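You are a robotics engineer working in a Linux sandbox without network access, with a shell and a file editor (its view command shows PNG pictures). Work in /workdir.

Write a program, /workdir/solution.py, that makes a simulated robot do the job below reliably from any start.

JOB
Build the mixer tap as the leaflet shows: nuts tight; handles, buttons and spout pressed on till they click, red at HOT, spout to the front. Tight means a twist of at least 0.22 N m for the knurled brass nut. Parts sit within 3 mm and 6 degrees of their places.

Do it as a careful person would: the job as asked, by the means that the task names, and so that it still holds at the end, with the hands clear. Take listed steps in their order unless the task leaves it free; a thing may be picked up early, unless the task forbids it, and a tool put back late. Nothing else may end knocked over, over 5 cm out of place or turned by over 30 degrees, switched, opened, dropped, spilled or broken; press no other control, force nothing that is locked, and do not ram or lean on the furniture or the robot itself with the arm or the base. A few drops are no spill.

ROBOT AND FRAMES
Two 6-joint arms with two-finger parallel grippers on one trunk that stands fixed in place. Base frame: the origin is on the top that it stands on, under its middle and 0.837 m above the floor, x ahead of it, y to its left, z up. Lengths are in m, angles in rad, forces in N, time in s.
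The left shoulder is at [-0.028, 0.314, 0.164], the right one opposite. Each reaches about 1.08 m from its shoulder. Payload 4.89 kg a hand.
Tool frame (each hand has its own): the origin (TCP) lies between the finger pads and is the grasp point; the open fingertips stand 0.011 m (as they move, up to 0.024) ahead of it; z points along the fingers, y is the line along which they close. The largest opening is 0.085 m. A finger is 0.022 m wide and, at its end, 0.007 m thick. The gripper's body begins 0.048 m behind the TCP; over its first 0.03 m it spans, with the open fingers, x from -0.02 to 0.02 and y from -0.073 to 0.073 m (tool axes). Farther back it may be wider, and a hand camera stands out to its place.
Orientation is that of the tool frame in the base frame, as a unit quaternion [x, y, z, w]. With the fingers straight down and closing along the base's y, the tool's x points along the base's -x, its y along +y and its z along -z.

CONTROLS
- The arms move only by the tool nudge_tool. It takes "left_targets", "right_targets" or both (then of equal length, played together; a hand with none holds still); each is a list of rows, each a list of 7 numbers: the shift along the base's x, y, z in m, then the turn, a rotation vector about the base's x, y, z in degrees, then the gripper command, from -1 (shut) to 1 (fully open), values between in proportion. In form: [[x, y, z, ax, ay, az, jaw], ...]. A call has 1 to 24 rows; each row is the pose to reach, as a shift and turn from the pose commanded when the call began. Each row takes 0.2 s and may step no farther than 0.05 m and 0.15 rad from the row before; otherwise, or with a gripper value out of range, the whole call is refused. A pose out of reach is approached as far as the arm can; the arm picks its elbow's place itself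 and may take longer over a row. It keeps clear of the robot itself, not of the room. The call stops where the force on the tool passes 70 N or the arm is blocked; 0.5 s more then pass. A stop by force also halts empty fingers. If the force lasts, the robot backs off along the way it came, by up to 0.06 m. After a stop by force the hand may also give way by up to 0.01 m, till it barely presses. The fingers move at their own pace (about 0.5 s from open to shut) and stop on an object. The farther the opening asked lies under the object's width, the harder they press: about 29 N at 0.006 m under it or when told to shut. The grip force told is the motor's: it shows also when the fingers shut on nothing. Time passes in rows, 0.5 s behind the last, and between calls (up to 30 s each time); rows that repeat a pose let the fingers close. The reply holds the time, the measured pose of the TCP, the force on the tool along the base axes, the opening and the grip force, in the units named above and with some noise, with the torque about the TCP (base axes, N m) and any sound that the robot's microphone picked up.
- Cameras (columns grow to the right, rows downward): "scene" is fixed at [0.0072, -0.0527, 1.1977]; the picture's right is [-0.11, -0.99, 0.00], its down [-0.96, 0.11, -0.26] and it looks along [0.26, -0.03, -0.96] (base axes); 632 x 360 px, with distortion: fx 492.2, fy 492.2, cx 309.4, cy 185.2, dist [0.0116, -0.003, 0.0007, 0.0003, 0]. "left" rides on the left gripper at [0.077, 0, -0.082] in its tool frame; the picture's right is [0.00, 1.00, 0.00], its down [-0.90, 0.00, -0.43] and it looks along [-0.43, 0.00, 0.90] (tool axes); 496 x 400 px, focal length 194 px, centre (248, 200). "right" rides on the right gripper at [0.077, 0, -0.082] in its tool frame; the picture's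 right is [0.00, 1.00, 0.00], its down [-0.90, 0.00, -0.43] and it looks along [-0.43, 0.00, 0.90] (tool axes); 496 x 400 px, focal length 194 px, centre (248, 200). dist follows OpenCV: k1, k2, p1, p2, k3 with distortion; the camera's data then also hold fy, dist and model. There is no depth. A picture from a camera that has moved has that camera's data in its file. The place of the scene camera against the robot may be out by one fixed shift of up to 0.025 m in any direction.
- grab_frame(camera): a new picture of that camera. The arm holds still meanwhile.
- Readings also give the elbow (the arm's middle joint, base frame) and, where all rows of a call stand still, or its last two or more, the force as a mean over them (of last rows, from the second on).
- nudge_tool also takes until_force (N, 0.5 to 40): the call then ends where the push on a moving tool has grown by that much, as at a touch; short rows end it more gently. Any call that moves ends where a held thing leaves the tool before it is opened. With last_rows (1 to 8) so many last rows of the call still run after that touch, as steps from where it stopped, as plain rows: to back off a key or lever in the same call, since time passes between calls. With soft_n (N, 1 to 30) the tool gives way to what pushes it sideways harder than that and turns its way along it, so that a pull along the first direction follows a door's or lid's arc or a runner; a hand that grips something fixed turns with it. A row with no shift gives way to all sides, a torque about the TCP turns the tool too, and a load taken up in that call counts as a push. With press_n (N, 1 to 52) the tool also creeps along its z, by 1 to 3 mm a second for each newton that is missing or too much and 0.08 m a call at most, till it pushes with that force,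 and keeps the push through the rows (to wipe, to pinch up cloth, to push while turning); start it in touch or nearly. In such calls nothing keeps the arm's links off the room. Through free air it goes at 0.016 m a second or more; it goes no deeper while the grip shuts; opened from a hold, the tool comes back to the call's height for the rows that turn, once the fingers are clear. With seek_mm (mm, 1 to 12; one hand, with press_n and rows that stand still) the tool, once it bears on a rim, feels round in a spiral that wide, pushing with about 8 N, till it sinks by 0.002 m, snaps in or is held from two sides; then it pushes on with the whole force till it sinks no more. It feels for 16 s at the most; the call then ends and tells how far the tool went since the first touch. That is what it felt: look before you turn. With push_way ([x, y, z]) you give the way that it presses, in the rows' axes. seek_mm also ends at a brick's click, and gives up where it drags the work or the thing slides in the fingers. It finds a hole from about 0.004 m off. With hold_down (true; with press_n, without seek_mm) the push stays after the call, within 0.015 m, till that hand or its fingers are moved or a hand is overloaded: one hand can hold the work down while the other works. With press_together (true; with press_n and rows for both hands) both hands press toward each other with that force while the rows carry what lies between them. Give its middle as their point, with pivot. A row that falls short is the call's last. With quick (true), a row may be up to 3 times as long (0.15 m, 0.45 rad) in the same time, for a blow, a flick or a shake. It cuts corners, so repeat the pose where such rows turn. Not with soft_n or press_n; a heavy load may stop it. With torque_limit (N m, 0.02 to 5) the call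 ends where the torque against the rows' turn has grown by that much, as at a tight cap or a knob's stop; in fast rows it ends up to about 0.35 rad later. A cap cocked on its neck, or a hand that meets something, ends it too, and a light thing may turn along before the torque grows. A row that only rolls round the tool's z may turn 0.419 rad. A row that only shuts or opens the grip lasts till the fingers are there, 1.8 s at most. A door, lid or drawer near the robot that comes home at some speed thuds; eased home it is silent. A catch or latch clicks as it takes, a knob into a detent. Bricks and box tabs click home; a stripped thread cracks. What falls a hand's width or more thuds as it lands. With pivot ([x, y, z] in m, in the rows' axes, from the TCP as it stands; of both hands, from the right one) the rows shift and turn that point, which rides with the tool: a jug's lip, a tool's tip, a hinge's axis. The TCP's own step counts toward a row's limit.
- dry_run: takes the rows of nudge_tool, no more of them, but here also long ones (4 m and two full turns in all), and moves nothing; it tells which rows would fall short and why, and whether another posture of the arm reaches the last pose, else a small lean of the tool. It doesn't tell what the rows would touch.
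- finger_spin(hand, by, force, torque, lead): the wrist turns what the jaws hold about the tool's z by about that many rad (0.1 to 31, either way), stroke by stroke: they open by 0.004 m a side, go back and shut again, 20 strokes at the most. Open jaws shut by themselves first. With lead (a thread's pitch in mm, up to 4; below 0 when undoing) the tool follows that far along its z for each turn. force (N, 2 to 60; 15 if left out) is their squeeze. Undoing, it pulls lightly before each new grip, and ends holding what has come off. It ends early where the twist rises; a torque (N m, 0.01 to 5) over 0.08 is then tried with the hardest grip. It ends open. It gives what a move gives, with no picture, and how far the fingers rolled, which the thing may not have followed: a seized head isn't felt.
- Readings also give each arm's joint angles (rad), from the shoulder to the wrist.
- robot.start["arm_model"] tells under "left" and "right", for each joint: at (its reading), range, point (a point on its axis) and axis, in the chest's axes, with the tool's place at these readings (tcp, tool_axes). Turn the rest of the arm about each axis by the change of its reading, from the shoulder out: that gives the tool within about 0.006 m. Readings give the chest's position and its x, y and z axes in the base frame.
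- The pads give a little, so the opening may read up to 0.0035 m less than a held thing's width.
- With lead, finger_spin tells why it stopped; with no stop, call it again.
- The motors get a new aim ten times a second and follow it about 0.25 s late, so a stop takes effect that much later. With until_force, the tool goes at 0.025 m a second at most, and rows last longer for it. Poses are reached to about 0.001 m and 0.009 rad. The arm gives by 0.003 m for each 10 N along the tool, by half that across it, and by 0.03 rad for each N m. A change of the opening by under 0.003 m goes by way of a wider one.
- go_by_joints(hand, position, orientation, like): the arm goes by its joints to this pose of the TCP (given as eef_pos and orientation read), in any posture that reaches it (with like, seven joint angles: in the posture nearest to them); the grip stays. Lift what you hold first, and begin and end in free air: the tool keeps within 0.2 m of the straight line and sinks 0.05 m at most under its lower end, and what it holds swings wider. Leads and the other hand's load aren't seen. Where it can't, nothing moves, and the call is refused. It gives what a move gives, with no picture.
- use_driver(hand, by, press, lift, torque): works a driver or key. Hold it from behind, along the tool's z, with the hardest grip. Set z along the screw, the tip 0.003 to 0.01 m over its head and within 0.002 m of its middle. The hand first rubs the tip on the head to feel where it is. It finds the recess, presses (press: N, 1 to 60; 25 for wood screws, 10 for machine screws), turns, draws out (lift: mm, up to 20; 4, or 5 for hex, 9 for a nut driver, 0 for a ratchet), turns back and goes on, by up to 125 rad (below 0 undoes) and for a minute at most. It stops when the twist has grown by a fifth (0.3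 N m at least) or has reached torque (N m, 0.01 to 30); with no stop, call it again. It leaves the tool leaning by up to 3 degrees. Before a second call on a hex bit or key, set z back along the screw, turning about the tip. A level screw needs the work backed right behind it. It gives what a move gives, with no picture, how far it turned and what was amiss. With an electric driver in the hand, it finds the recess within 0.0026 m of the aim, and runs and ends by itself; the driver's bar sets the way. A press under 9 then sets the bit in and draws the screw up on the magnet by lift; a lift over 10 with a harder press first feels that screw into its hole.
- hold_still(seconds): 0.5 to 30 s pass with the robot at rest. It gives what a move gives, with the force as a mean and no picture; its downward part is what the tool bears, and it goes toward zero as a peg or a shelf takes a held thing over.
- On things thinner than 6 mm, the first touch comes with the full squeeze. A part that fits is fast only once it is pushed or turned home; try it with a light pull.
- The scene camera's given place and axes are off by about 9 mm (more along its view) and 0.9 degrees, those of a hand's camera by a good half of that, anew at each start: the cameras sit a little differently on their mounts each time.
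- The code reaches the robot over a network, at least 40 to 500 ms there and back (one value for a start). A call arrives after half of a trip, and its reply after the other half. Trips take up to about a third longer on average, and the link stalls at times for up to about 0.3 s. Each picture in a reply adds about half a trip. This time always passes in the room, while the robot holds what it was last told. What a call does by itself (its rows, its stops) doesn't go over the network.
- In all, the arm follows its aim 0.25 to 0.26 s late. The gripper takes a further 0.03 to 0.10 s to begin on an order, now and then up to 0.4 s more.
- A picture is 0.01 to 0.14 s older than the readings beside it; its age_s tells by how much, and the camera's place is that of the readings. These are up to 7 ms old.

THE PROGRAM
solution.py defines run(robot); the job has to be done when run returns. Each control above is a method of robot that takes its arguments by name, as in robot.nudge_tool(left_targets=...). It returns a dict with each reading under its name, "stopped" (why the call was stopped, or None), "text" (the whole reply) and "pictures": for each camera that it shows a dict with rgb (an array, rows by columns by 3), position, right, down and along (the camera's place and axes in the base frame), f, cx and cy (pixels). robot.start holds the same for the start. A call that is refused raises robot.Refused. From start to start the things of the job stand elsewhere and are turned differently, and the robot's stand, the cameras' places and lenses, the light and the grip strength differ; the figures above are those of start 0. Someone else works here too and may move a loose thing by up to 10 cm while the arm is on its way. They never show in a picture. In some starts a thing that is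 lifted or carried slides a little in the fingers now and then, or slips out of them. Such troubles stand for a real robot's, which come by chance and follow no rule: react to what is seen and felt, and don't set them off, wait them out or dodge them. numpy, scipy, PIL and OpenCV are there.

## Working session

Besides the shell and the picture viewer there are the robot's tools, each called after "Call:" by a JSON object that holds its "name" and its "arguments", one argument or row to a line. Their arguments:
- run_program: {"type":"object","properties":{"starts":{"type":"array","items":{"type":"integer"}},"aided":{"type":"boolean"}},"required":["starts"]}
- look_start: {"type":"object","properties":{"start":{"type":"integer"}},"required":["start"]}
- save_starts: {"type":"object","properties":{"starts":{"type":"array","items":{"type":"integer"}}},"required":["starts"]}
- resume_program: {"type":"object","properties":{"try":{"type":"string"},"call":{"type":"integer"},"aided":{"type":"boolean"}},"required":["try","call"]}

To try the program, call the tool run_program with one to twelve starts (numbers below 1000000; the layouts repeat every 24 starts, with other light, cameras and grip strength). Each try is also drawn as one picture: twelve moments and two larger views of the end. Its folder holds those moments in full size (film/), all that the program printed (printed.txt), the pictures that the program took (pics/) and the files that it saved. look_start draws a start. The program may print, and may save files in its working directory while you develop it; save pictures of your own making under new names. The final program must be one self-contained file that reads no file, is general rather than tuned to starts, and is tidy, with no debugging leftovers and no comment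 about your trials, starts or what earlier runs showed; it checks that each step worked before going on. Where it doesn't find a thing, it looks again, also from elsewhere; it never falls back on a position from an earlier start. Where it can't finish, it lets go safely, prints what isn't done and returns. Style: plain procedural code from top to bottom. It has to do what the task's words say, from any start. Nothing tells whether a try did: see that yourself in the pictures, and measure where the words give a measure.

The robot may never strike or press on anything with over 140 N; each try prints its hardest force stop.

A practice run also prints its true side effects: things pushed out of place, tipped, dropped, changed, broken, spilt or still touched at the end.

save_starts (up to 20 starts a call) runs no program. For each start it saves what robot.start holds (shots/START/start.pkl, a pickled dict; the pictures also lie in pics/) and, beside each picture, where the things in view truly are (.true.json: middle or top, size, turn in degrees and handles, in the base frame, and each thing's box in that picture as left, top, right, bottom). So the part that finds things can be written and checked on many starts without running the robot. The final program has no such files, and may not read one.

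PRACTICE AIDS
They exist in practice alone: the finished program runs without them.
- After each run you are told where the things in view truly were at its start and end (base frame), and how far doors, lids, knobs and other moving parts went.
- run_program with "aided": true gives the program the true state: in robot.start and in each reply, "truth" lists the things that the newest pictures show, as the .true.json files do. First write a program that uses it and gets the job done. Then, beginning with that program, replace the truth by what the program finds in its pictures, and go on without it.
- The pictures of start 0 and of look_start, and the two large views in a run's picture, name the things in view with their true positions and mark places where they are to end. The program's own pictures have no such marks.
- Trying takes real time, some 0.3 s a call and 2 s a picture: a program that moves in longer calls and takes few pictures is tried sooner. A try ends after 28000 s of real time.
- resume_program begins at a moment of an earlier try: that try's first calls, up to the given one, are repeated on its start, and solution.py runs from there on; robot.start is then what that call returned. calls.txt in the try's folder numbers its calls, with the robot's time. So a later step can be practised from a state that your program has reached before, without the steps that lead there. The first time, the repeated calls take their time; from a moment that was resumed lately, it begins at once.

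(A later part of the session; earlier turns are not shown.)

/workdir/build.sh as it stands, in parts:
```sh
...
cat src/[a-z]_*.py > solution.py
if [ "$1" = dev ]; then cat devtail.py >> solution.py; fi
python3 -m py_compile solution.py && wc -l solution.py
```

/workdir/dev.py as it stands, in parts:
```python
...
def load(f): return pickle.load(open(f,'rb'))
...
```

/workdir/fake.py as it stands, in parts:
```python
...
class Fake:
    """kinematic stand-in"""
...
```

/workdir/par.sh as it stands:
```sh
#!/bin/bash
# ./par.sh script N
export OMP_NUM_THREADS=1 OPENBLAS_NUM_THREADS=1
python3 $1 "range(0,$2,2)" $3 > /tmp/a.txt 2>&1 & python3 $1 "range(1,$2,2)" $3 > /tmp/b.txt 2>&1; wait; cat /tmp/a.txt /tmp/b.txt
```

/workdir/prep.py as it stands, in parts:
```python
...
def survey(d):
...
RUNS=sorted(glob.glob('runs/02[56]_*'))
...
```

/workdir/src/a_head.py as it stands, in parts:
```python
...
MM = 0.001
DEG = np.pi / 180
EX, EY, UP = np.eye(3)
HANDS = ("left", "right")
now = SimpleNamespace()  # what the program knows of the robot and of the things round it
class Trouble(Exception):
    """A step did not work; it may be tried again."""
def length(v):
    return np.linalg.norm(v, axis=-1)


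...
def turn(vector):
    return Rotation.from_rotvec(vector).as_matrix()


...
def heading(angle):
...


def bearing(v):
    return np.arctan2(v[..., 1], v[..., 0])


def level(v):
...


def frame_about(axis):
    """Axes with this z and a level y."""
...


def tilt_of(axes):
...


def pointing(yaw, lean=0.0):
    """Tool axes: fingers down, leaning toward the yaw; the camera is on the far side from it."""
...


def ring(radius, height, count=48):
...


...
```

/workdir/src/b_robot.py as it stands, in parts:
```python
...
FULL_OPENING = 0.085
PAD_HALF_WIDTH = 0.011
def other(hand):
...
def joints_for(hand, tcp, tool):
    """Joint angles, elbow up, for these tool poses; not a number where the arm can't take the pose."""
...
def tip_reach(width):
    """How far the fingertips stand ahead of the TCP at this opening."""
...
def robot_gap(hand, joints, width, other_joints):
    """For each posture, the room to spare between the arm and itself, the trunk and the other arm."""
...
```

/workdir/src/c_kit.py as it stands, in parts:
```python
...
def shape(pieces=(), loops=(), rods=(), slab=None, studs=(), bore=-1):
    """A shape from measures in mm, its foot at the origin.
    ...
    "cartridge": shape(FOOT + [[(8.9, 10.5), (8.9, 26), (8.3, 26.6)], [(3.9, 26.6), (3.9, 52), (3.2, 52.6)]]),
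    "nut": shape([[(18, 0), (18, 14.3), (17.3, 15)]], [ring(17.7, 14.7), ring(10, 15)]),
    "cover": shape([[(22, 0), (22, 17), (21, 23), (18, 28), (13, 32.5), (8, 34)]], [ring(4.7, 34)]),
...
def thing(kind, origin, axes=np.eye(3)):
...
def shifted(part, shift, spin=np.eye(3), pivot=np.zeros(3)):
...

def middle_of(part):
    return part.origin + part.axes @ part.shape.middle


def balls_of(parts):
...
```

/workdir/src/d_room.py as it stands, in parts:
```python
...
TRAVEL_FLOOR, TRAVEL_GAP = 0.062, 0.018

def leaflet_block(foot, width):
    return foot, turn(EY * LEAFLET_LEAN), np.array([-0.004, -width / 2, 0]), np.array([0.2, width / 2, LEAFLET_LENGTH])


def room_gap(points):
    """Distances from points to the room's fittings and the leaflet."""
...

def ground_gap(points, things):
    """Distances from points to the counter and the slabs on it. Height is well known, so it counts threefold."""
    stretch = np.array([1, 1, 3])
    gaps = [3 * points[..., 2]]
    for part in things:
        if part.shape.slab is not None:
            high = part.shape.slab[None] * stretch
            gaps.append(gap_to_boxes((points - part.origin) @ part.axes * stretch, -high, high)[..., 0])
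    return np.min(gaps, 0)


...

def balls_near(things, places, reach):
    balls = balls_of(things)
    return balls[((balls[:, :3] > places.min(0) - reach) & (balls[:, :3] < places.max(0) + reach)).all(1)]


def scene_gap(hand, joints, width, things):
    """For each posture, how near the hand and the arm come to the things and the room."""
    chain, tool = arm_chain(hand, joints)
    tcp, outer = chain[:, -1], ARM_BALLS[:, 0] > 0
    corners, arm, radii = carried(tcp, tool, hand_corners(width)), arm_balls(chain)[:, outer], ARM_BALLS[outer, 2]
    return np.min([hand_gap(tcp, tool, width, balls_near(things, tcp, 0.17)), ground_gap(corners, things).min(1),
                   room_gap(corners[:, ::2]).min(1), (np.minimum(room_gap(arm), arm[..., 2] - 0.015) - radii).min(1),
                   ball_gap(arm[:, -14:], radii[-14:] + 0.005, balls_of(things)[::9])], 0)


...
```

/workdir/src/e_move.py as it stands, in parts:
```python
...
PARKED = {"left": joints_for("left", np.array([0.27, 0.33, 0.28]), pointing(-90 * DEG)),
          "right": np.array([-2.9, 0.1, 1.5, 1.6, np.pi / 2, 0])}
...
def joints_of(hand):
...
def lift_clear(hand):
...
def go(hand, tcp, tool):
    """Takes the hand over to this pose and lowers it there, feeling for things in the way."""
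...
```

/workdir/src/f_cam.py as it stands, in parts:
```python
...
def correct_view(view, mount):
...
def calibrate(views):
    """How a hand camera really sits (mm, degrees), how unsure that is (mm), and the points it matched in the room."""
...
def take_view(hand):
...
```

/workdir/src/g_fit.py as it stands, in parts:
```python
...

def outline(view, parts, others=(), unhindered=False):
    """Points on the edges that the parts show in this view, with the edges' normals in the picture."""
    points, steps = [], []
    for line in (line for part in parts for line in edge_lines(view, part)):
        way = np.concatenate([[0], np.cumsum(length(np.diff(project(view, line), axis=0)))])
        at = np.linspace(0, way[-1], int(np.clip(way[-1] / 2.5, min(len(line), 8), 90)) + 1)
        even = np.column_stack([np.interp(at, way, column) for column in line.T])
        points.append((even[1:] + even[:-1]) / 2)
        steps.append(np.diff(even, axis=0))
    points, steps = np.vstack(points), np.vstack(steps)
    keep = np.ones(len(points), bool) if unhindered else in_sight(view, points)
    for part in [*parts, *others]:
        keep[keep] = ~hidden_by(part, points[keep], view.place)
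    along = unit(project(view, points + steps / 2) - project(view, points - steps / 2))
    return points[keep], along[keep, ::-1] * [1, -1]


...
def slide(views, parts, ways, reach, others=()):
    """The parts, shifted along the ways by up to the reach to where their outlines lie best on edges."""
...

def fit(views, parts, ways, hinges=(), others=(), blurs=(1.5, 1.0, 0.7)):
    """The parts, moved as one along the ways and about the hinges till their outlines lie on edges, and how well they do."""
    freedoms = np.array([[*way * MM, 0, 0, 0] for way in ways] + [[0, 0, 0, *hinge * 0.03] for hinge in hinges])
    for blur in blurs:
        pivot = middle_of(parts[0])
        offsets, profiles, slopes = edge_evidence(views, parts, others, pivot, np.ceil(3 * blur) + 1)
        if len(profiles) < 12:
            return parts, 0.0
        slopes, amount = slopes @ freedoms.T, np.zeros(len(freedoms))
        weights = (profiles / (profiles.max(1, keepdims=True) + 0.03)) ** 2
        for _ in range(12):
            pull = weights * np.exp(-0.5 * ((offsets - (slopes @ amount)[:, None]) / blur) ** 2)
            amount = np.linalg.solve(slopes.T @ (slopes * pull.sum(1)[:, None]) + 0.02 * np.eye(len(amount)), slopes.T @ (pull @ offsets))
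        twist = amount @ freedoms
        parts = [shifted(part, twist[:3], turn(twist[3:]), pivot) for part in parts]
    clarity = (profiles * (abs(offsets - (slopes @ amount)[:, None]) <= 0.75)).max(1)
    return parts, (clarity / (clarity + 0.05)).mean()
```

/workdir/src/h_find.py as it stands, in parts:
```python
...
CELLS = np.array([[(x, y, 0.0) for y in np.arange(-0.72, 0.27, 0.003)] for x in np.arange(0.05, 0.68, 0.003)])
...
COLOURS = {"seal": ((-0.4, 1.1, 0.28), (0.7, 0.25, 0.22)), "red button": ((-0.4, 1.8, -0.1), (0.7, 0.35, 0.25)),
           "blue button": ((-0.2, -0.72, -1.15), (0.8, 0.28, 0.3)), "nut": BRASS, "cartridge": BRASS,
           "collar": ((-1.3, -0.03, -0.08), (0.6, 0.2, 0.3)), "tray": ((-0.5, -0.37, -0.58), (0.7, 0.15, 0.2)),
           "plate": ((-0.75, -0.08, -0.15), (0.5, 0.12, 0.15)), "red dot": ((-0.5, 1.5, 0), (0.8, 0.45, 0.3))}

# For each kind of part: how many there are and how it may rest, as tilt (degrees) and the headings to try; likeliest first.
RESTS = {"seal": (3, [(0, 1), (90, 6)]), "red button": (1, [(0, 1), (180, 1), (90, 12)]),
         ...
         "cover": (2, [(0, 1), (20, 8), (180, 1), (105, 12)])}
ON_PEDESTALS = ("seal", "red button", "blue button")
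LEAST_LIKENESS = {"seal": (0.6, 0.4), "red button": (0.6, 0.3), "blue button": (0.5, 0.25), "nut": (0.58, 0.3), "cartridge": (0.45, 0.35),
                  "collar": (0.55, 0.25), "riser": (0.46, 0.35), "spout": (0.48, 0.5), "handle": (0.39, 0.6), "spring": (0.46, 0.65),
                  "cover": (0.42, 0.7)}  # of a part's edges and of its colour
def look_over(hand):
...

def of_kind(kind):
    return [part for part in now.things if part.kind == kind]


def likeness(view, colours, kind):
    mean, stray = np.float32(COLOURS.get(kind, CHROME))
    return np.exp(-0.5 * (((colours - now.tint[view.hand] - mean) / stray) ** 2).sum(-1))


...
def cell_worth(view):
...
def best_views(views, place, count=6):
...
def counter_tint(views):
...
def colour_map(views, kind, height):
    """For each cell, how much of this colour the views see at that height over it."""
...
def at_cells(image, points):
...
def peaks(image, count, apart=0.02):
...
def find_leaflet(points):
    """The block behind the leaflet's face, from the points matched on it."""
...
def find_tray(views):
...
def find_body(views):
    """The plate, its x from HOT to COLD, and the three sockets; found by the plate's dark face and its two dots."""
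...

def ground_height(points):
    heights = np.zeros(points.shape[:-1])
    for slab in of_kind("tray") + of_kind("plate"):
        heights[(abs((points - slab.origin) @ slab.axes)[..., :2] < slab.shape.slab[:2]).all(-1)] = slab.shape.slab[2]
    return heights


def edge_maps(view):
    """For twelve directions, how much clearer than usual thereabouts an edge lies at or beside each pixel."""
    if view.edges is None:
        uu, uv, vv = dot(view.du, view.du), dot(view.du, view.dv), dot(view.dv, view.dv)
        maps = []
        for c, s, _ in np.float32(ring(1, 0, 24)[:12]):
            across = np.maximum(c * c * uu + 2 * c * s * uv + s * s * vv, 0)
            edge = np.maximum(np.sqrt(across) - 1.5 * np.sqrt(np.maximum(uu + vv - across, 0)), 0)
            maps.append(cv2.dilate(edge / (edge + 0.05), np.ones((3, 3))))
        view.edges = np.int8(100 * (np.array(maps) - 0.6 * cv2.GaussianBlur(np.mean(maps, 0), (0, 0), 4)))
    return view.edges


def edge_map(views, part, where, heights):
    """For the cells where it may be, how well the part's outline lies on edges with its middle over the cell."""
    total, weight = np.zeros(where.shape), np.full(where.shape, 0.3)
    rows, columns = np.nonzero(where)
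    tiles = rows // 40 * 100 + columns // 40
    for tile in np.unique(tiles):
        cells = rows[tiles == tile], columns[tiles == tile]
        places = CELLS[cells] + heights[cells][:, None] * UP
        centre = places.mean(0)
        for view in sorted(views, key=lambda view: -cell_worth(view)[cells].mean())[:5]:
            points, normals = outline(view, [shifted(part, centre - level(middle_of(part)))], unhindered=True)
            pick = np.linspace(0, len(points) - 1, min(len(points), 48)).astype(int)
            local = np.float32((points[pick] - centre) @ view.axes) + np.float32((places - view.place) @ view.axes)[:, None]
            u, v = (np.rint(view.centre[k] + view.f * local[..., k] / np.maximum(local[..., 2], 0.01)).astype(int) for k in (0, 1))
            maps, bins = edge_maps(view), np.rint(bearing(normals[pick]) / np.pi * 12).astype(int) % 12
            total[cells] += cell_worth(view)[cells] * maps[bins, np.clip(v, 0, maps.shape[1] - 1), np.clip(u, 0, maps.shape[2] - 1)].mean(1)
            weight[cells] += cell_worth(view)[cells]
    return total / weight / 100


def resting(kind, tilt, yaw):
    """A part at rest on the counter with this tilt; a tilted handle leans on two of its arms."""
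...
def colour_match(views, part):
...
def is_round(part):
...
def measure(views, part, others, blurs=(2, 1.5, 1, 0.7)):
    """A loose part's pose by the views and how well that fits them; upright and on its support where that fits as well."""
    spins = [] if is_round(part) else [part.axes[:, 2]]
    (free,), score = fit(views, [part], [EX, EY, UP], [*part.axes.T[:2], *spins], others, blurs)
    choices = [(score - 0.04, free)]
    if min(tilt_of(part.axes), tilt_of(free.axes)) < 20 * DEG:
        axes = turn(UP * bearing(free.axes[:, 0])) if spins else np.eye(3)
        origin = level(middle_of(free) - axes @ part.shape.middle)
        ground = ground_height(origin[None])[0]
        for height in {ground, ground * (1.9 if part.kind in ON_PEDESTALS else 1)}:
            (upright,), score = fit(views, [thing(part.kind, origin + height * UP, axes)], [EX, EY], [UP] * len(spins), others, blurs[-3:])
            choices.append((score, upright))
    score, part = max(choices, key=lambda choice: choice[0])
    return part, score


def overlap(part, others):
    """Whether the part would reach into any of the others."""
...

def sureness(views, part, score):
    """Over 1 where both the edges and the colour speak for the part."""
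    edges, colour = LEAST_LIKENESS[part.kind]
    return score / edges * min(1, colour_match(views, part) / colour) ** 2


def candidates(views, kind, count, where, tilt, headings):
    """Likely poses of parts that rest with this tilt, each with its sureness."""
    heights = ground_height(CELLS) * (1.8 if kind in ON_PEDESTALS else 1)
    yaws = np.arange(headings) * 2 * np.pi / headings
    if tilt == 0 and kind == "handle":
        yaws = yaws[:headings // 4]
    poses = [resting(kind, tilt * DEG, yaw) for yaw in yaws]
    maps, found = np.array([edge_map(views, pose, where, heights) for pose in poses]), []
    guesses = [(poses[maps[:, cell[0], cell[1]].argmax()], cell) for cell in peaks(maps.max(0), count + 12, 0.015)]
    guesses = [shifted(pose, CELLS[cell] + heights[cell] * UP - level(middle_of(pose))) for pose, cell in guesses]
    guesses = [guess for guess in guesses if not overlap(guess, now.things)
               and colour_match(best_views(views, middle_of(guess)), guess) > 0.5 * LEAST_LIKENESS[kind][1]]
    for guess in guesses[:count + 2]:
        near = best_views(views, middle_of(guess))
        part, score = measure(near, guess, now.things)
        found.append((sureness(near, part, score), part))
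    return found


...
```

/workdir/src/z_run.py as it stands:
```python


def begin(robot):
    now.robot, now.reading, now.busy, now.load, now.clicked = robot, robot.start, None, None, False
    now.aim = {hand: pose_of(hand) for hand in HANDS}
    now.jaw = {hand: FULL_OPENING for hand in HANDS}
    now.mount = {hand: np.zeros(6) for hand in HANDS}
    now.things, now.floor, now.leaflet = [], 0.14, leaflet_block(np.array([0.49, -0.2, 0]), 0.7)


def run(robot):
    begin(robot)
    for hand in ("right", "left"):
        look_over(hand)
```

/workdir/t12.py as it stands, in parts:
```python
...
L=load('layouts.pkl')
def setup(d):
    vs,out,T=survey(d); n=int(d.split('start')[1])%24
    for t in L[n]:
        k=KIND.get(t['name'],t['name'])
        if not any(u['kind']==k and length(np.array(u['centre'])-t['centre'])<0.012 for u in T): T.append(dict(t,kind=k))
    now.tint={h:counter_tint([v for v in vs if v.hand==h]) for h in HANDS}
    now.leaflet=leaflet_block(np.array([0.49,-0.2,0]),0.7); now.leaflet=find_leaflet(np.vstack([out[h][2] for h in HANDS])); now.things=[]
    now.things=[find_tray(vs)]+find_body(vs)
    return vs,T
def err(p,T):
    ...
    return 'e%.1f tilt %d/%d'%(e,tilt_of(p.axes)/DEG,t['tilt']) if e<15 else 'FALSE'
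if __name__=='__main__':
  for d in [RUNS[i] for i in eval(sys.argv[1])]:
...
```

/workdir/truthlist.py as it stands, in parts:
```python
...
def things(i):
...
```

```bash
cd /workdir && cat /tmp/a.txt /tmp/b.txt; cat e8.py | head -70; grep -n "def " explib.py
```

```text
0 start240 46s body [ 0.7  -0.86] 0.5 seal 1s 1.43 1.40 1.40|red  1s 1.48|blue 1s 1.39|nut 1s 1.55 1.48 1.42|cart 0s 1.60 1.22|coll 1s 1.39|rise 0s 1.40|spou 26s 1.32|hand 5s 1.54 1.37|spri 1s 1.39|cove 1s 1.39 1.35
2 start241 84s body [-0.64  0.69] -0.3 seal 1s 1.39 1.35 1.34|red  1s 1.49|blue 1s 1.31|nut 1s 1.54 1.48 1.40|cart 1s 1.64 1.54|coll 1s 1.34|rise 1s 1.50|spou 33s 1.42(e1.8 tilt 0/0)|hand 6s 1.52 1.49|spri 28s 1.28|cove 2s 1.43 1.35
4 start245 71s body [0.79 0.46] -0.1 seal 1s 1.43 1.43 1.42|red  1s 1.51|blue 1s 1.47|nut 2s 1.48 1.47 1.42|cart 8s 1.71 1.40|coll 2s 1.39|rise 1s 1.52|spou 37s 1.40|hand 7s 1.62 1.48|spri 2s 1.45|cove 2s 1.54 1.40
6 start248 66s body [-0.39  1.02] 0.2 seal 1s 1.42 1.41 1.41|red  1s 1.50|blue 1s 1.43|nut 2s 1.50 1.48 1.44|cart 9s 1.59 1.30|coll 2s 1.39|rise 1s 1.47|spou 33s 1.35|hand 6s 1.59 1.44|spri 2s 1.44|cove 1s 1.39 1.29
8 start252 94s body [-0.06  0.02] -0.1 seal 1s 1.40 1.40 1.38|red  1s 1.50|blue 1s 1.40|nut 5s 1.45 1.32 1.27|cart 1s 1.70 1.54|coll 1s 1.29|rise 1s 1.44|spou 37s 1.37|hand 7s 1.48 1.41|spri 27s 1.12(e1.8 tilt 92/90)|cove 2s 1.49 1.30
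10 start255 68s body [ 0.61 -0.57] -0.1 seal 1s 1.41 1.39 1.38|red  1s 1.48|blue 1s 1.41|nut 2s 1.48 1.41 1.27|cart 1s 1.61 1.17|coll 1s 1.34|rise 1s 1.51|spou 42s 1.39|hand 7s 1.55 1.50|spri 2s 1.67|cove 2s 1.45 1.37
12 start260 56s body [ 0.33 -0.73] 0.1 seal 2s 1.43 1.38 1.36|red  1s 1.51|blue 1s 1.42|nut 2s 1.49 1.44 1.35|cart 1s 1.68 1.59|coll 2s 1.44|rise 1s 1.57|spou 30s 1.44|hand 5s 1.58 1.56|spri 2s 1.58|cove 2s 1.54 1.48
1 start247 749s body [-0.01  0.34] 0.1 seal 1s 1.39 1.39 1.36|red  1s 1.45|blue 1s 1.49(FALSE)|nut 1s 1.43 1.39 1.29|cart 1s 1.58 1.50|coll 1s 1.32|rise 1s 1.35|spou 724s 1.14|hand 8s 1.42 1.20|spri 2s 1.17|cove 2s 1.77 1.19
3 start242 69s body [-0.02 -0.19] -0.0 seal 1s 1.42 1.42 1.41|red  1s 1.49|blue 1s 1.44|nut 2s 1.56 1.46 1.46|cart 1s 1.68 1.62|coll 2s 1.44|rise 1s 1.53|spou 40s 1.44|hand 7s 1.62 1.59|spri 2s 1.63|cove 2s 1.83 1.75
5 start246 106s body [-0.18 -0.41] 0.2 seal 2s 1.41 1.39 1.39|red  1s 1.49|blue 1s 1.38|nut 1s 1.47 1.47 1.40|cart 1s 1.77 1.51|coll 2s 1.31|rise 1s 1.47|spou 41s 1.25|hand 8s 1.41 1.37|spri 3s 1.26|cove 37s 1.29 1.14
C=np.array([0.2647,-0.044]); U=np.array([np.cos(np.radians(22.3)),np.sin(np.radians(22.3))])
SK=[C-U*0.076,C,C+U*0.076]
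def snd(r): log('   ',[l for l in r['text'].split('\n') if 'sound' in l or 'click' in l or 'heard' in l],r.get('right_mean force'))
def run(robot):
    begin(robot); h='right'; up=0.0316; s=SK[2]
    if 1:
        settle(h,[*s,0.106+up]); tr(snap(h,'over'),'handle'); say('over up=%.4f'%up,h)
        r=move(h,[*s,0.07+up],step=0.002,until_force=3); say('down',h); tr(snap(h,'down'),'handle')
        if pose(h)[0][2]-up>0.097:
            r=still(h,press_n=8,seek_mm=3); say('seek',h); snd(r); tr(snap(h,'seek'),'handle')
        for f in (10,20,30,40):
            r=still(h,6,press_n=f); say('press %d'%f,h); snd(r); tr(snap(h,'press'),'handle')
        setjaw(h,0.052); move(h,[*s,0.2]); tr(snap(h,'in'),'handle')
    for k,xy,y0,y1 in [(2,[0.247,-0.526],-45,22.2+135)]:
        move(h,[0.4,-0.3,0.22],down(60)); move(h,[0.33,-0.45,0.22],down(-30))
        p=grab(h,xy,0.021,0.018,down(y0),0.03,0.22); up=p[2]-0.019; s=SK[k]
        move(h,[*xy,0.22]); tr(snap(h,'held'),'button'); move(h,[0.37,-0.35,0.22],down(50))
        travel(h,[*s,0.12+up],down(y1),0.22); settle(h,[*s,0.12+up]); tr(snap(h,'over'),'button'); say('over up=%.4f'%up,h)
        r=move(h,[*s,0.09+up],step=0.002,until_force=3); say('down',h); tr(snap(h,'down'),'button')
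        r=still(h,press_n=8,seek_mm=3); say('seek',h); snd(r); tr(snap(h,'seek'),'button')
        for f in (10,20,30):
            r=still(h,6,press_n=f); say('press %d'%f,h); snd(r); tr(snap(h,'press'),'button')
        setjaw(h,0.03); move(h,[*s,0.2]); tr(snap(h,'in'),'button')
    for name,xy,zt,w,y0,z0 in [('spring',[0.512,-0.439],0.035,0.024,-170,0.0635),('collar',[0.188,-0.553],0.002,0.028,-90,0.1235)]:
        s=SK[1]
        move(h,[0.4,-0.3,0.24],down(60)); move(h,[0.36,-0.5,0.24],down(-50))
        p=grab(h,xy,zt,w,down(y0),w+0.012,0.24); up=p[2]
        move(h,[*xy,0.24]); tr(snap(h,'held'),name); move(h,[0.36,-0.5,0.24],down(-50)); move(h,[0.37,-0.35,0.24],down(50))
        travel(h,[*s,0.155+up],down(112),0.24); settle(h,[*s,0.155+up]); tr(snap(h,'over'),name); say('over up=%.4f'%up,h)
        r=move(h,[*s,0.14+up],step=0.002,until_force=2); say('down',h)
        r=move(h,[*s,z0-0.01+up],step=0.005,until_force=2); say('down',h); tr(snap(h,'down'),name)
        setjaw(h,w+0.012); move(h,[*s,0.22]); tr(snap(h,'in'),name)
    move(h,[0.4,-0.3,0.24],down(30)); move(h,[0.44,-0.43,0.24],down(-90))
    xy=[0.441,-0.434]; p=grab(h,xy,0.065,0.016,down(-90),0.03,0.24); up=p[2]-0.01
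    move(h,[*xy,0.26]); tr(snap(h,'held'),'swan'); say('held',h); move(h,[0.37,-0.35,0.26],down(-68))
    travel(h,[*s,0.156+up],down(-67.7),0.26); settle(h,[*s,0.156+up]); tr(snap(h,'over'),'swan'); say('over up=%.4f'%up,h)
    r=move(h,[*s,0.12+up],step=0.002,until_force=3); say('down',h); tr(snap(h,'down'),'swan')
    if pose(h)[0][2]-up>0.147:
        r=still(h,press_n=8,seek_mm=3); say('seek',h); snd(r); tr(snap(h,'seek'),'swan')
    for f in (10,20,30,40):
        r=still(h,6,press_n=f); say('press %d'%f,h); snd(r); tr(snap(h,'press'),'swan')
    setjaw(h,0.03); move(h,[*s,0.31]); r=snap(h,'in'); tr(r,'swan'); tr(r,'collar'); tr(r,'spring')
    move(h,[0.42,-0.1,0.31]); move(h,[0.40,0.01,0.2],down(-160,30)); snap(h,'side')
4:def frames(h,q):
16:def ik(h,p,R,flip=1):
34:def log(*a):
36:def begin(robot):
40:def pose(h):
42:def joints(h): return np.array(S['r'][h+'_joint angles'])
43:def down(yaw=0, pitch=0):
45:def call(name,**kw):
49:def brief(r,h):
51:def play(h,path,hold=0,**kw):
62:def move(h,p=None,R=None,jaw=None,step=0.04,rstep=0.13,hold=0,**kw):
69:def movej(h,q):
77:def jawof(w): return float(np.clip(w/0.085*2-1,-1,1))
78:def snap(c,name=None):
84:def setjaw(h,w,n=3):
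86:def settle(h,p,tol=0.0004,tries=5):
92:def travel(h,p,R,z=0.2):
94:def ext(w): return 0.024-0.0565*(1-np.sqrt(1-((w/2-0.0065)/0.0565)**2))
95:def park_right():
98:def say(tag,h):
100:def tr(r,name):
103:def still(h,n=2,**kw): return play(h,[S['cmd'][h]]*n,**kw)
104:def grab(h,xy,ztip,w,R,wopen,z=0.17,squeeze=None):
110:def tilted(xy,z,yaw,pitch,w,ahead=0.004):
113:def dry(h,p,R):
```

```bash
cd /workdir && kill -- -$(cat /tmp/bash_jobs.1000/b56524b416cd/pid); python3 - <<'E'
s=open('src/h_find.py').read()
a=s.index('def candidates')
s=s[:a]+'''def candidates(views, kind, count, where, tilt, yaws):
    """Likely poses of parts that rest with this tilt and one of these headings, each with its sureness."""
    heights = ground_height(CELLS) * (1.8 if kind in ON_PEDESTALS else 1)
    poses = [resting(kind, tilt * DEG, yaw) for yaw in yaws]
    maps, found = np.array([edge_map(views, pose, where, heights) for pose in poses]), []
    guesses = [(poses[maps[:, cell[0], cell[1]].argmax()], cell) for cell in peaks(maps.max(0), count + 12, 0.015)]
    guesses = [shifted(pose, CELLS[cell] + heights[cell] * UP - level(middle_of(pose))) for pose, cell in guesses]
    guesses = [guess for guess in guesses if not overlap(guess, things())
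               and colour_match(best_views(views, middle_of(guess)), guess) > 0.5 * LEAST_LIKENESS[kind][1]]
    for guess in guesses[:count + 2]:
        near = best_views(views, middle_of(guess))
        part, score = measure(near, guess, things())
        found.append((sureness(near, part, score), part))
    return found


def find_parts(views, kind, count, where):
    """Up to so many parts of this kind that are not yet known, in these cells."""
    if kind in COLOURS:
        where = where & (maximum_filter(np.max([colour_map(views, kind, height) for height in (0.008, 0.017, 0.026)], 0), 5) > 0.3)
    searches = [(where, tilt, np.arange(0, 360, step) * DEG) for tilt, step in RESTS[kind]]
    if kind in ("riser", "spout", "handle"):
        yaws = {"riser": [0], "spout": range(0, 360, 90), "handle": range(0, 90, 15)}[kind]
        searches.insert(0, (where & on_slab(now.tray, CELLS), 0, bearing(now.tray.axes[:, 0]) + np.array(yaws) * DEG))
    found, doubtful = [], where
    for cells, tilt, yaws in searches:
        found += candidates(views, kind, count, cells & doubtful, tilt, yaws)
        chosen = []
        for sure, part in sorted(found, key=lambda pair: -pair[0]):
            if sure > 1 and len(chosen) < count and not overlap(part, things() + [part for _, part in chosen]):
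                chosen.append((sure, part))
        if len(chosen) == count and chosen[-1][0] > 1.1:
            doubtful = np.any([(length(level(CELLS - middle_of(part))) < 0.025) & (sure < 1.3) for sure, part in chosen], 0)
        if not doubtful.any():
            break
    return [part for _, part in chosen]
'''
a=s.index('# For each kind of part: how many'); b=s.index('ON_PEDESTALS =')
s=s[:a]+'''# How each kind of part may rest, likeliest first: its tilt and the step between the headings to try (degrees).
RESTS = {"seal": [(0, 360), (90, 36)], "red button": [(0, 360), (180, 360), (90, 30)], "blue button": [(0, 360), (180, 360), (90, 30)],
         "nut": [(0, 360), (25, 45), (180, 360), (90, 30)], "cartridge": [(0, 360), (101, 15), (78, 15)],
         "collar": [(0, 360), (25, 45), (90, 36)], "riser": [(0, 360), (93, 8)], "spout": [(0, 10), (90, 10), (-90, 10)],
         "handle": [(0, 52), (35, 15), (160, 15)], "spring": [(0, 360), (90, 24)], "cover": [(0, 360), (20, 45), (180, 360), (105, 30)]}
'''+s[b:]
a=s.index('def of_kind'); b=s.index('def likeness')
s=s[:a]+s[b:]
a=s.index('def ground_height'); b=s.index('def edge_maps')
s=s[:a]+'''def on_slab(slab, points):
    return (abs((points - slab.origin) @ slab.axes)[..., :2] < slab.shape.slab[:2]).all(-1)


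def ground_height(points):
    return np.maximum(*(on_slab(slab, points) * slab.shape.slab[2] for slab in (now.tray, now.tap[0])))


'''+s[b:]
s=s.replace("ground = ground_height(origin[None])[0]","ground = ground_height(origin)")
s=s.replace('"spout": (0.48, 0.5)','"spout": (0.45, 0.5)').replace('"spring": (0.46, 0.65)','"spring": (0.44, 0.65)')
s=s.replace("part, centre - level(middle_of(part)))], unhindered=True)","part, centre - level(middle_of(part)))], rough=True)")
open('src/h_find.py','w').write(s)
s=open('src/g_fit.py').read()
s=s.replace("others=(), unhindered=False","others=(), rough=False").replace("if unhindered else","if rough else")
s=s.replace("    for part in [*parts, *others]:\n        keep","    for part in [] if rough and parts[0].shape.rods else [*parts, *others]:\n        keep")
s=s.replace("with the edges' normals in the picture.","with the edges' normals in the picture; if rough, also some hidden ones.")
open('src/g_fit.py','w').write(s)
s=open('src/d_room.py').read()
s=s.replace("now.things","things()").replace("def leaflet_block",'''def things():
    return [now.tray] * bool(now.tray) + now.tap + now.loose


def leaflet_block''',1)
s=s.replace("def ground_gap(points, things)","def ground_gap(points, parts)").replace("for part in things:","for part in parts:").replace("def balls_near(things, places","def balls_near(parts, places").replace("balls = balls_of(things)\n","balls = balls_of(parts)\n")
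s=s.replace("def scene_gap(hand, joints, width, things)","def scene_gap(hand, joints, width, parts)").replace("balls_near(things, tcp, 0.17)), ground_gap(corners, things)","balls_near(parts, tcp, 0.17)), ground_gap(corners, parts)").replace("balls_of(things)[::9]","balls_of(parts)[::9]").replace("come to the things and","come to these things and")
open('src/d_room.py','w').write(s)
s=open('src/z_run.py').read()
s=s.replace("now.things, now.floor, now.leaflet = [], 0.14,","now.tray, now.tap, now.loose = None, [], []\n    now.floor, now.leaflet = 0.14,")
open('src/z_run.py','w').write(s)
s=open('devtail.py').read(); open('devtail.py','w').write(s.replace("now.things","things()"))
s=open('t12.py').read(); s=s.replace("now.things=[]\n","now.loose=[]\n").replace("now.things=[find_tray(vs)]+find_body(vs)","now.tray=find_tray(vs); now.tap=find_body(vs)"); open('t12.py','w').write(s[:s.index("if __name__")])
E
cat > t14.py <<'E'
from t12 import *
COUNT=dict(seal=3,nut=3,cartridge=2,handle=2,cover=2)
for i in eval(sys.argv[1]):
    d=RUNS[i]; t0=time.time(); vs,T=setup(d); b=now.tap[0]; tb=[t for t in T if t['kind']=='plate'][0]; o=[]
    where = (sum(cell_worth(view) for view in vs) > 0.3) & (room_gap(CELLS + 0.01 * UP) > 0)
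    for kind in RESTS:
        count=COUNT.get(kind,1); t1=time.time(); f=find_parts(vs,kind,count,where); now.loose+=f
        o.append(('%s %ds '%(kind,time.time()-t1) if time.time()-t1>4 else '')+(kind+' MISSING ' if len(f)<count else '')+''.join((lambda e:'' if e=='?' or e!='FALSE' and float(e.split()[0][1:])<1.8 and abs(eval(e.split()[2].replace('/','-')))<5 else kind+'('+e+') ')(err(p,T)) for p in f))
    pickle.dump([(p.kind,p.origin,p.axes) for p in things()]+[now.leaflet],open(f'cache/things{i}.pk','wb'))
    print(i,d[9:],'%ds'%(time.time()-t0),''.join(o),flush=True)
E
timeout 560 ./par.sh t14.py 14; python3 - <<'E'
from t12 import *
vs,out,T=survey(RUNS[1]); print([ (t['centre']) for t in T if 'button' in t['kind']],[t['centre'] for t in L[247%24] if 'button' in t['name']]); print([x[:2] for x in load('cache/things1.pk')[:-1] if 'button' in x[0]])
E
```

```text
0 start240 35s spout 4s handle 6s 
2 start241 58s spout 5s spout(e2.7 tilt 0/0) handle 6s spring 25s spring(e1.0 tilt 85/90) 
4 start245 41s cartridge 8s spout 5s handle 6s 
6 start248 44s cartridge 10s spout 4s handle 5s cover 4s 
8 start252 59s nut(e0.2 tilt 153/21) spout 4s handle 6s spring 26s spring(e1.8 tilt 92/90) 
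10 start255 33s spout 4s handle 5s 
12 start260 32s spout 4s handle 5s 
1 start247 57s blue button(FALSE) spout 12s handle 16s cover 4s 
3 start242 32s spout 5s handle 5s 
5 start246 36s spout 5s handle 6s cover 5s 
7 start250 35s spout 5s handle 7s cover 4s 
9 start253 34s spout 4s handle 6s 
11 start256 61s spout 5s handle 7s spring 27s spring(e1.2 tilt 85/90) cover 5s 
13 start262 51s nut 5s nut(e0.9 tilt 149/21) spout 4s handle 6s cover 17s 
[[0.248, -0.415, 0.024]] [[0.248, -0.475, 0.024], [0.248, -0.415, 0.024]]
[('red button', array([ 0.25, -0.41,  0.02])), ('blue button', array([ 0.44, -0.16,  0.01]))]
```

```bash
cd /workdir && python3 - <<'E'
s=open('src/h_find.py').read()
a=s.index('def sureness'); b=s.index('def candidates')
s=s[:a]+'''def sureness(views, part, score):
    """Over 1 where the edges and the colour speak for the part, and it rests on something; upside down is less likely."""
    edges, colour = LEAST_LIKENESS[part.kind]
    balls = balls_of([part])
    clearance = np.percentile(balls[:, 2] - balls[:, 3] - ground_height(balls[:, :3]), 2)
    odds = (clearance > -0.0045) * (0.9 if tilt_of(part.axes) > 125 * DEG else 1)
    return odds * score / edges * min(1, colour_match(views, part) / colour) ** 2


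'''+s[b:]
open('src/h_find.py','w').write(s)
s=open('src/c_kit.py').read()
s=s.replace("[ring(17.7, 14.7), ring(10, 15)])","[ring(17.7, 14.7), ring(10, 15), ring(13, 0)])")
s=s.replace('''def middle_of''','''def without(parts, part):
    return [each for each in parts if each is not part]


def middle_of''',1)
open('src/c_kit.py','w').write(s)
s=open('src/g_fit.py').read()
s=s.replace("others=(), blurs=(1.5, 1.0, 0.7)):","others=(), blurs=(1.5, 1.0, 0.7), about=None):").replace("""    for blur in blurs:
        pivot = middle_of(parts[0])""","""    for blur in blurs:
        pivot = middle_of(parts[0]) if about is None else about""")
open('src/g_fit.py','w').write(s)
E
cat > src/i_look.py <<'E'


# ---------------------------------------------------------------- keeping track of things

def loose(kind):
    return [part for part in now.loose if part.kind == kind]


def missing(kind):
    """How many parts of this kind are still to be fitted and have no known place."""
    wanted = sum(step[0] == kind for step in STEPS)
    return wanted - sum(part.kind == kind for part in things() + [now.load] * bool(now.load))


def moved_with(parts, plate):
    spin = plate.axes @ parts[0].axes.T
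    return [shifted(part, plate.origin - parts[0].origin, spin, parts[0].origin) for part in parts]


def refit_tap(views):
    """Follows the tap where it has slid a little. Tells whether it is there."""
    tap = slide(views, now.tap, [EX, EY], 0.005)
    tap, score = fit(views, tap, [EX, EY], [UP], blurs=(2, 1, 0.7))
    if score > 0.4:
        now.tap = tap
    return score > 0.4


def take_stock(views):
    """Brings the places of the tray, the tap and the loose parts up to date with these views."""
    sight = sum(cell_worth(view) for view in views)
    shown = lambda part: at_cells(sight, middle_of(part)[None])[0] > 1.2
    if not now.tray or shown(now.tray) and fit(views, [now.tray], [EX, EY], [UP], blurs=(1,))[1] < 0.3:
        now.tray = find_tray(views)
    if not now.tap:
        now.tap = find_body(views)
    elif shown(now.tap[0]) and not refit_tap(best_views(views, now.tap[0].origin)):
        now.tap = moved_with(now.tap, find_body(views)[0])
    for part in filter(shown, now.loose):
        now.loose, near = without(now.loose, part), best_views(views, middle_of(part))
        part, score = measure(near, part, things())
        now.loose += [part] * bool(sureness(near, part, score) > 0.95)
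    for kind in filter(missing, RESTS):
        now.loose += find_parts(views, kind, missing(kind), (sight > 0.3) & (room_gap(CELLS + 0.01 * UP) > 0))


def survey():
    """Looks over the whole top with both hands' cameras; the first time, also finds how the cameras sit, and the leaflet."""
    views = {hand: look_over(hand) for hand in (["right"] if now.load else []) or ("right", "left")}
    if not now.tint:
        points = []
        for hand in HANDS:
            now.mount[hand], _, matched = calibrate(views[hand])
            now.tint[hand] = counter_tint([correct_view(view, now.mount[hand]) for view in views[hand]])
            points.append(matched)
        now.leaflet = find_leaflet(np.vstack(points))
    take_stock(sum(views.values(), []))
    now.floor = TRAVEL_FLOOR


def view_from(hand, tcp, tool):
    """A view from this pose, or from as near over it as there is room."""
    go(hand, tcp, tool, down=False)
    return take_view(hand)


def views_round(place, count=4):
    """Views of a place from several sides, by whichever hand gets there."""
    views, yaws = [], bearing(now.aim[now.busy][1][:, 0]) + np.pi + np.array([0, 90, 180, 270, 45, 135, 225, 315]) * DEG
    for hand in [now.busy] + [other(now.busy)] * (not now.load):
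        for yaw in yaws:
            tcp, tool = level(place) - 0.04 * heading(yaw) + max(0.15, place[2] + 0.08) * UP, pointing(yaw)
            joints = joints_for(hand, tcp, tool)[None]
            if len(views) < count and not np.isnan(joints[0, 0]) and room_for(hand, joints, FULL_OPENING, [])[0] > 0.015:
                try:
                    views.append(view_from(hand, tcp, tool))
                except Trouble:
                    lift_clear(hand)
    return views


def look_round(place):
    floor, now.floor = now.floor, 0.11
    try:
        take_stock(views_round(place))
    finally:
        now.floor = floor
E
cat > src/j_grip.py <<'E'


# ---------------------------------------------------------------- choosing a grip

# For each kind (mm): its width in the fingers, how near to its foot they may come, and the top of the band that they can hold.
GRIPS = {kind: np.array(measures) * MM for kind, measures in {
    "seal": (18, 3.3, 6), "cartridge": (17.8, 12.5, 26), "riser": (15, 55, 100), "nut": (35.4, 3, 15), "cover": (44, 5, 19),
    "handle": (37, 9, 22), "red button": (17.6, 2.5, 9), "blue button": (17.6, 2.5, 9), "spring": (24, 30, 60),
    "collar": (28, 2.5, 10), "spout": (16, 52, 85)}.items()}
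ENOUGH_ROOM, LEAST_ROOM, RELEASE = 0.005, 0.0015, 0.009


def grip_poses(kind, lean, ahead, rise, step=15):
    """Tool poses in a part's frame, from each side that it allows; the fingertips' middle is ahead of its axis by so much."""
    width, low, _ = GRIPS[kind]
    sides = np.array({"handle": (45, 135, 225, 315), "spout": (0, 180)}.get(kind, range(0, 360, step))) * DEG
    tools = pointing(sides, lean)
    tips = heading(sides) * ahead * np.sign(lean) + UP * (low + rise + PAD_HALF_WIDTH * abs(np.sin(lean)))
    return tips - tools[..., 2] * tip_reach(width), tools


def grips_for(kind):
    """The ways to hold a part as (drawback, lean, ahead, rise), best first; the drawback counts against the room round the hand."""
    width, low, top = GRIPS[kind]
    axis, grips = np.arange(low, top, 0.2 * MM)[:, None] * UP, []
    for lean, ahead, rise in itertools.product(np.array([0, 15, -15, 25, -25, 35, -35, 45, -45, 60, -60]) * DEG, (0, 0.0035, 0.007), (0, 0.003, 0.012)):
        tcps, tools = grip_poses(kind, lean, ahead, rise)
        on_pad = (axis - tcps[0]) @ tools[0]
        held = ((abs(on_pad[:, 0]) < PAD_HALF_WIDTH) & (on_pad[:, 2] < tip_reach(width))).sum() * 0.2 * MM / min(top - low, 0.012)
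        if held > 0.4 and (lean or not ahead):
            grips.append((0.0018 * abs(lean) + 0.0003 * (lean < 0) + 0.002 * (1 - min(held, 1)) + 0.05 * (ahead + rise), lean, ahead, rise))
    return sorted(grips)


def room_for(hand, joints, width, parts):
    """For each posture, the room round the hand and the arm; -1 where it meets the robot."""
    return np.where(robot_gap(hand, joints, width, PARKED[other(hand)]) > 0, scene_gap(hand, joints, width, parts), -1)


def room_over(hand, tcps, tools, width, parts, height):
    """For each pose, the least room on the way straight down to it from this much higher, and the arm's posture at it."""
    rises = np.array([0, 0.01, 0.025, *np.linspace(0.045, height, 3)])
    joints = joints_for(hand, tcps[:, None] + rises[:, None] * UP, np.repeat(tools[:, None], len(rises), 1))
    rooms = np.where((abs(np.diff(joints, axis=1)) < 0.6).all((1, 2)), ENOUGH_ROOM + 0.003, -1.0)
    for k in range(len(rises)):
        if (rooms > 0).any():
            rooms[rooms > 0] = np.minimum(rooms[rooms > 0], room_for(hand, joints[rooms > 0, k], width, parts))
    return rooms, joints[:, 0]


def poses_on(part, tcps, tools):
    axes = frame_about(part.axes[:, 2]) if is_round(part) else part.axes
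    return part.origin + tcps @ axes.T, axes @ tools


def plan_move(part, goal):
    """The hand, opening and tool poses with the most room for taking a part up and putting it at a goal; None if there are none."""
    width, best, least = GRIPS[part.kind][0], None, -1.0
    start, drop = joints_of(now.busy), max(0.08, top_over(goal.origin) + 0.03 - goal.origin[2])
    for (drawback, *grip), hand in itertools.product(grips_for(part.kind), (now.busy, other(now.busy))):
        drawback += 0.0008 * (hand != now.busy)
        if ENOUGH_ROOM - drawback <= least:
            continue
        poses = grip_poses(part.kind, *grip)
        (takes, take_tools), (puts, put_tools) = poses_on(part, *poses), poses_on(goal, *poses)
        fair = (abs(take_tools[:, 2, 1]) < 0.18) & (take_tools[:, 2, 2] < -0.45)
        if not fair.any() or not (put_tools[:, 2, 2] < -0.45).any():
            continue
        put_rooms, put_joints = room_over(hand, puts + 0.004 * UP, put_tools, width + RELEASE, without(things(), part), drop)
        put_rooms[(abs(put_tools[:, 2, 1]) > 0.18) | (put_tools[:, 2, 2] > -0.45)] = -1
        for spare in (0.014, 0.008) if min(put_rooms.max(), ENOUGH_ROOM) - drawback > least else ():
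            take_rooms, take_joints = np.full(len(fair), -1.0), np.zeros((len(fair), 6))
            take_rooms[fair], take_joints[fair] = room_over(hand, takes[fair], take_tools[fair], width + spare, things(), 0.08)
            rooms = np.minimum(take_rooms[:, None], put_rooms)
            if part.kind == "spout" or tilt_of(goal.axes) > 0.1 and not is_round(part):
                rooms[~np.eye(len(rooms), dtype=bool)] = -1
            rolls = abs(take_joints[:, 5:] - put_joints[:, 5]) + abs(take_joints[:, 5:] - start[5]) * (hand == now.busy)
            i, j = np.unravel_index(np.nan_to_num(0.5 * (rooms + take_rooms[:, None] * 0.1 + put_rooms * 0.1) - 0.0002 * rolls - (rooms < min(rooms.max(), ENOUGH_ROOM)), nan=-9).argmax(), rooms.shape)
            merit = min(rooms[i, j], ENOUGH_ROOM) - drawback
            if rooms[i, j] > LEAST_ROOM and merit > least:
                least, best = merit, SimpleNamespace(hand=hand, opening=width + spare, take=(takes[i], take_tools[i]), put=put_tools[j], merit=merit, grip=grip, room=rooms[i, j])
    return best


def plan_turning(nut):
    """The hand and the tool poses, clockwise, of the longest stroke that there is room for round a nut."""
    best, most = None, 0
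    for (drawback, *grip), hand in itertools.product(grips_for("nut"), (now.busy, other(now.busy))):
        worth_of = lambda count: min(count, 22) * (1 - 80 * drawback - 0.1 * (hand != now.busy))
        if worth_of(72) > most and not grip[2]:
            tcps, tools = poses_on(nut, *(poses[::-1] for poses in grip_poses("nut", *grip, step=5)))
            rooms, joints = room_over(hand, tcps, tools, GRIPS["nut"][0] + RELEASE, things(), top_over(nut.origin) - nut.origin[2] + 0.02)
            onward = (rooms > 0.0035) & (np.roll(rooms, -1) > 0.0035) & (abs(np.roll(joints, -1, 0) - joints) < 0.25).all(1)
            counts = np.array([np.append(np.roll(onward, -first), False).argmin() for first in range(72)])
            first, count = counts.argmax(), counts.max()
            if count >= 6 and worth_of(count) > most:
                stroke = (first + max(count - 24, 0) // 2 + np.arange(min(count, 24) + 1)) % 72
                most, best = worth_of(count), (hand, tcps[stroke] - nut.origin, tools[stroke])
    if not best:
        raise Trouble("there is no room to turn the nut")
    return best


def top_over(place):
    """The height of what stands at a place."""
    balls = balls_of(now.tap)
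    return (balls[:, 2] + balls[:, 3])[length(level(balls[:, :3] - place)) < 0.015].max(initial=place[2])


def free_spots(part):
    """Clear, flat places between the tray and the tap or on the tray, the roomier and nearer first."""
    corners = now.tray.origin + (now.tray.shape.slab * [[1, 1, 0], [-1, 1, 0], [-1, -1, 0], [1, -1, 0]]) @ now.tray.axes.T
    hull = cv2.convexHull(np.float32([*corners, now.tap[0].origin])[:, :2].copy())
    spots = np.array([cell for cell in CELLS[::4, ::4].reshape(-1, 3) if cv2.pointPolygonTest(hull, tuple(cell[:2]), True) > 0.02])
    balls = balls_of(without(things(), part))
    rooms = (cdist(spots[:, :2], balls[:, :2]) - balls[:, 3]).min(1)
    merits = np.minimum(rooms, 0.06) - 0.06 * length(level(spots - part.origin))
    merits[(rooms < 0.024) | on_slab(now.tap[0], spots) | (room_gap(spots + 0.1 * UP) < 0.08)] = -1
    chosen = []
    for k in np.argsort(-merits):
        if merits[k] > -1 and len(chosen) < 4 and all(length(level(spots[k] - spot)) > 0.04 for spot in chosen):
            chosen.append(spots[k] + ground_height(spots[k]) * UP)
    return chosen
E
cat > src/k_steps.py <<'E'


# ---------------------------------------------------------------- the job

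HOT, MIDDLE, COLD = 1, 2, 3
STEPS = [("seal", HOT), ("seal", MIDDLE), ("seal", COLD), ("cartridge", HOT), ("cartridge", COLD), ("riser", MIDDLE),
         ("nut", HOT), ("nut", COLD), ("nut", MIDDLE), ("cover", HOT), ("cover", COLD), ("handle", HOT), ("handle", COLD),
         ("red button", HOT), ("blue button", COLD), ("spring", MIDDLE), ("collar", MIDDLE), ("spout", MIDDLE)]
# For each kind: what guides it, and the height of its foot (mm) where the fingers let go of it and where it ends.
SEATS = {"seal": ("socket", 52.7, 42), "cartridge": ("socket", 48, 48), "riser": ("socket", 48, 48), "nut": ("socket", 52.5, 48.5),
         "cover": ("cartridge", 46, 46), "handle": ("cartridge", 82, 82), "red button": ("handle", 105, 105),
         "blue button": ("handle", 105, 105), "spring": ("riser", 63.5, 63.5), "collar": ("riser", 123.5, 123.5), "spout": ("riser", 134, 134)}
CLICKING = ("handle", "red button", "blue button", "spout")


def stack_at(station):
    return [part for part in now.tap[1:] if length(level(part.origin - now.tap[station].origin)) < 0.02]


def seat_of(kind, station):
    axes = now.tap[0].axes @ turn(UP * -np.pi / 2 * (kind == "spout"))
    return thing(kind, level(now.tap[station].origin) + SEATS[kind][1] * MM * UP, axes)
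E
cat > t18.py <<'E'
from fake import *
from prep import RUNS
for i in eval(sys.argv[1]):
    X=load(f'cache/things{i}.pk'); n=int(RUNS[i].split('start')[1])%24
    begin(Fake(load(f'shots/{n}/start.pkl'))); now.leaflet=X[-1]; P=[thing(*x) for x in X[:-1]]
    now.tray,now.tap,now.loose=P[0],P[1:5],P[5:]; now.busy='right'; o=[]; t0=time.time()
    for kind,st in STEPS:
        t1=time.time(); goal=seat_of(kind,st); plans=[]
        for p in loose(kind):
            if tilt_of(p.axes)<5*DEG: plans.append((plan_move(p,goal),p))
        plans=[x for x in plans if x[0]]; note=''
        if not plans:
            p=loose(kind)[0]
            for spot in free_spots(p):
                g=thing(kind,spot); pl=plan_move(p,g)
                if pl: break
            if not pl: o.append(f'{kind} NOPLAN'); now.loose=without(now.loose,p); now.tap.append(goal); continue
            note='[via %s t%d l%d r%.1f]'%(pl.hand[0],tilt_of(p.axes)/DEG,pl.grip[0]/DEG,pl.room/MM)
            now.loose=without(now.loose,p)+[g]; plans=[(plan_move(g,goal),g)]
        pl,p=max(plans,key=lambda x:x[0].merit); now.busy=pl.hand
        if note or pl.hand=='left' or pl.grip[0] or pl.room<0.004: o.append('%s%d%s %s l%d r%.1f'%(kind,st,note,pl.hand[0],round(pl.grip[0]/DEG),pl.room/MM))
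        now.loose=without(now.loose,p); goal.origin[2]=SEATS[kind][2]*MM; now.tap.append(goal)
        if kind=='nut':
            h,tc,tl=plan_turning(goal); o.append('T%s%d/%d'%(h[0],round(np.arcsin(tl[0][2,0])/-DEG),5*len(tc)-5)); now.busy=h
        if time.time()-t1>6: o.append('(%ds)'%(time.time()-t1))
    print(i,n,'%ds'%(time.time()-t0),' | '.join(o),flush=True)
E
python3 - <<'E'
s=open('/workdir/src/z_run.py').read()
s=s.replace("now.tray, now.tap, now.loose = None, [], []","now.tray, now.tap, now.loose, now.tint = None, [], [], {}")
open('/workdir/src/z_run.py','w').write(s)
E
sed -i 's/^for i in eval(sys.argv\[1\]):/for i in (eval(sys.argv[1]) if len(sys.argv)<3 else [j for j in eval(sys.argv[1]) if j in eval(sys.argv[2])]):/' t14.py; ./par.sh t14.py 14 "[1,8,13]"; timeout 400 ./par.sh t18.py 14
```

```text
8 start252 56s nut 5s spout 4s handle 4s spring 24s spring(e1.8 tilt 92/90) 
1 start247 47s spout 9s handle 14s 
13 start262 45s nut 4s nut(e1.1 tilt 30/21) spout 4s handle 4s cover 15s 
```

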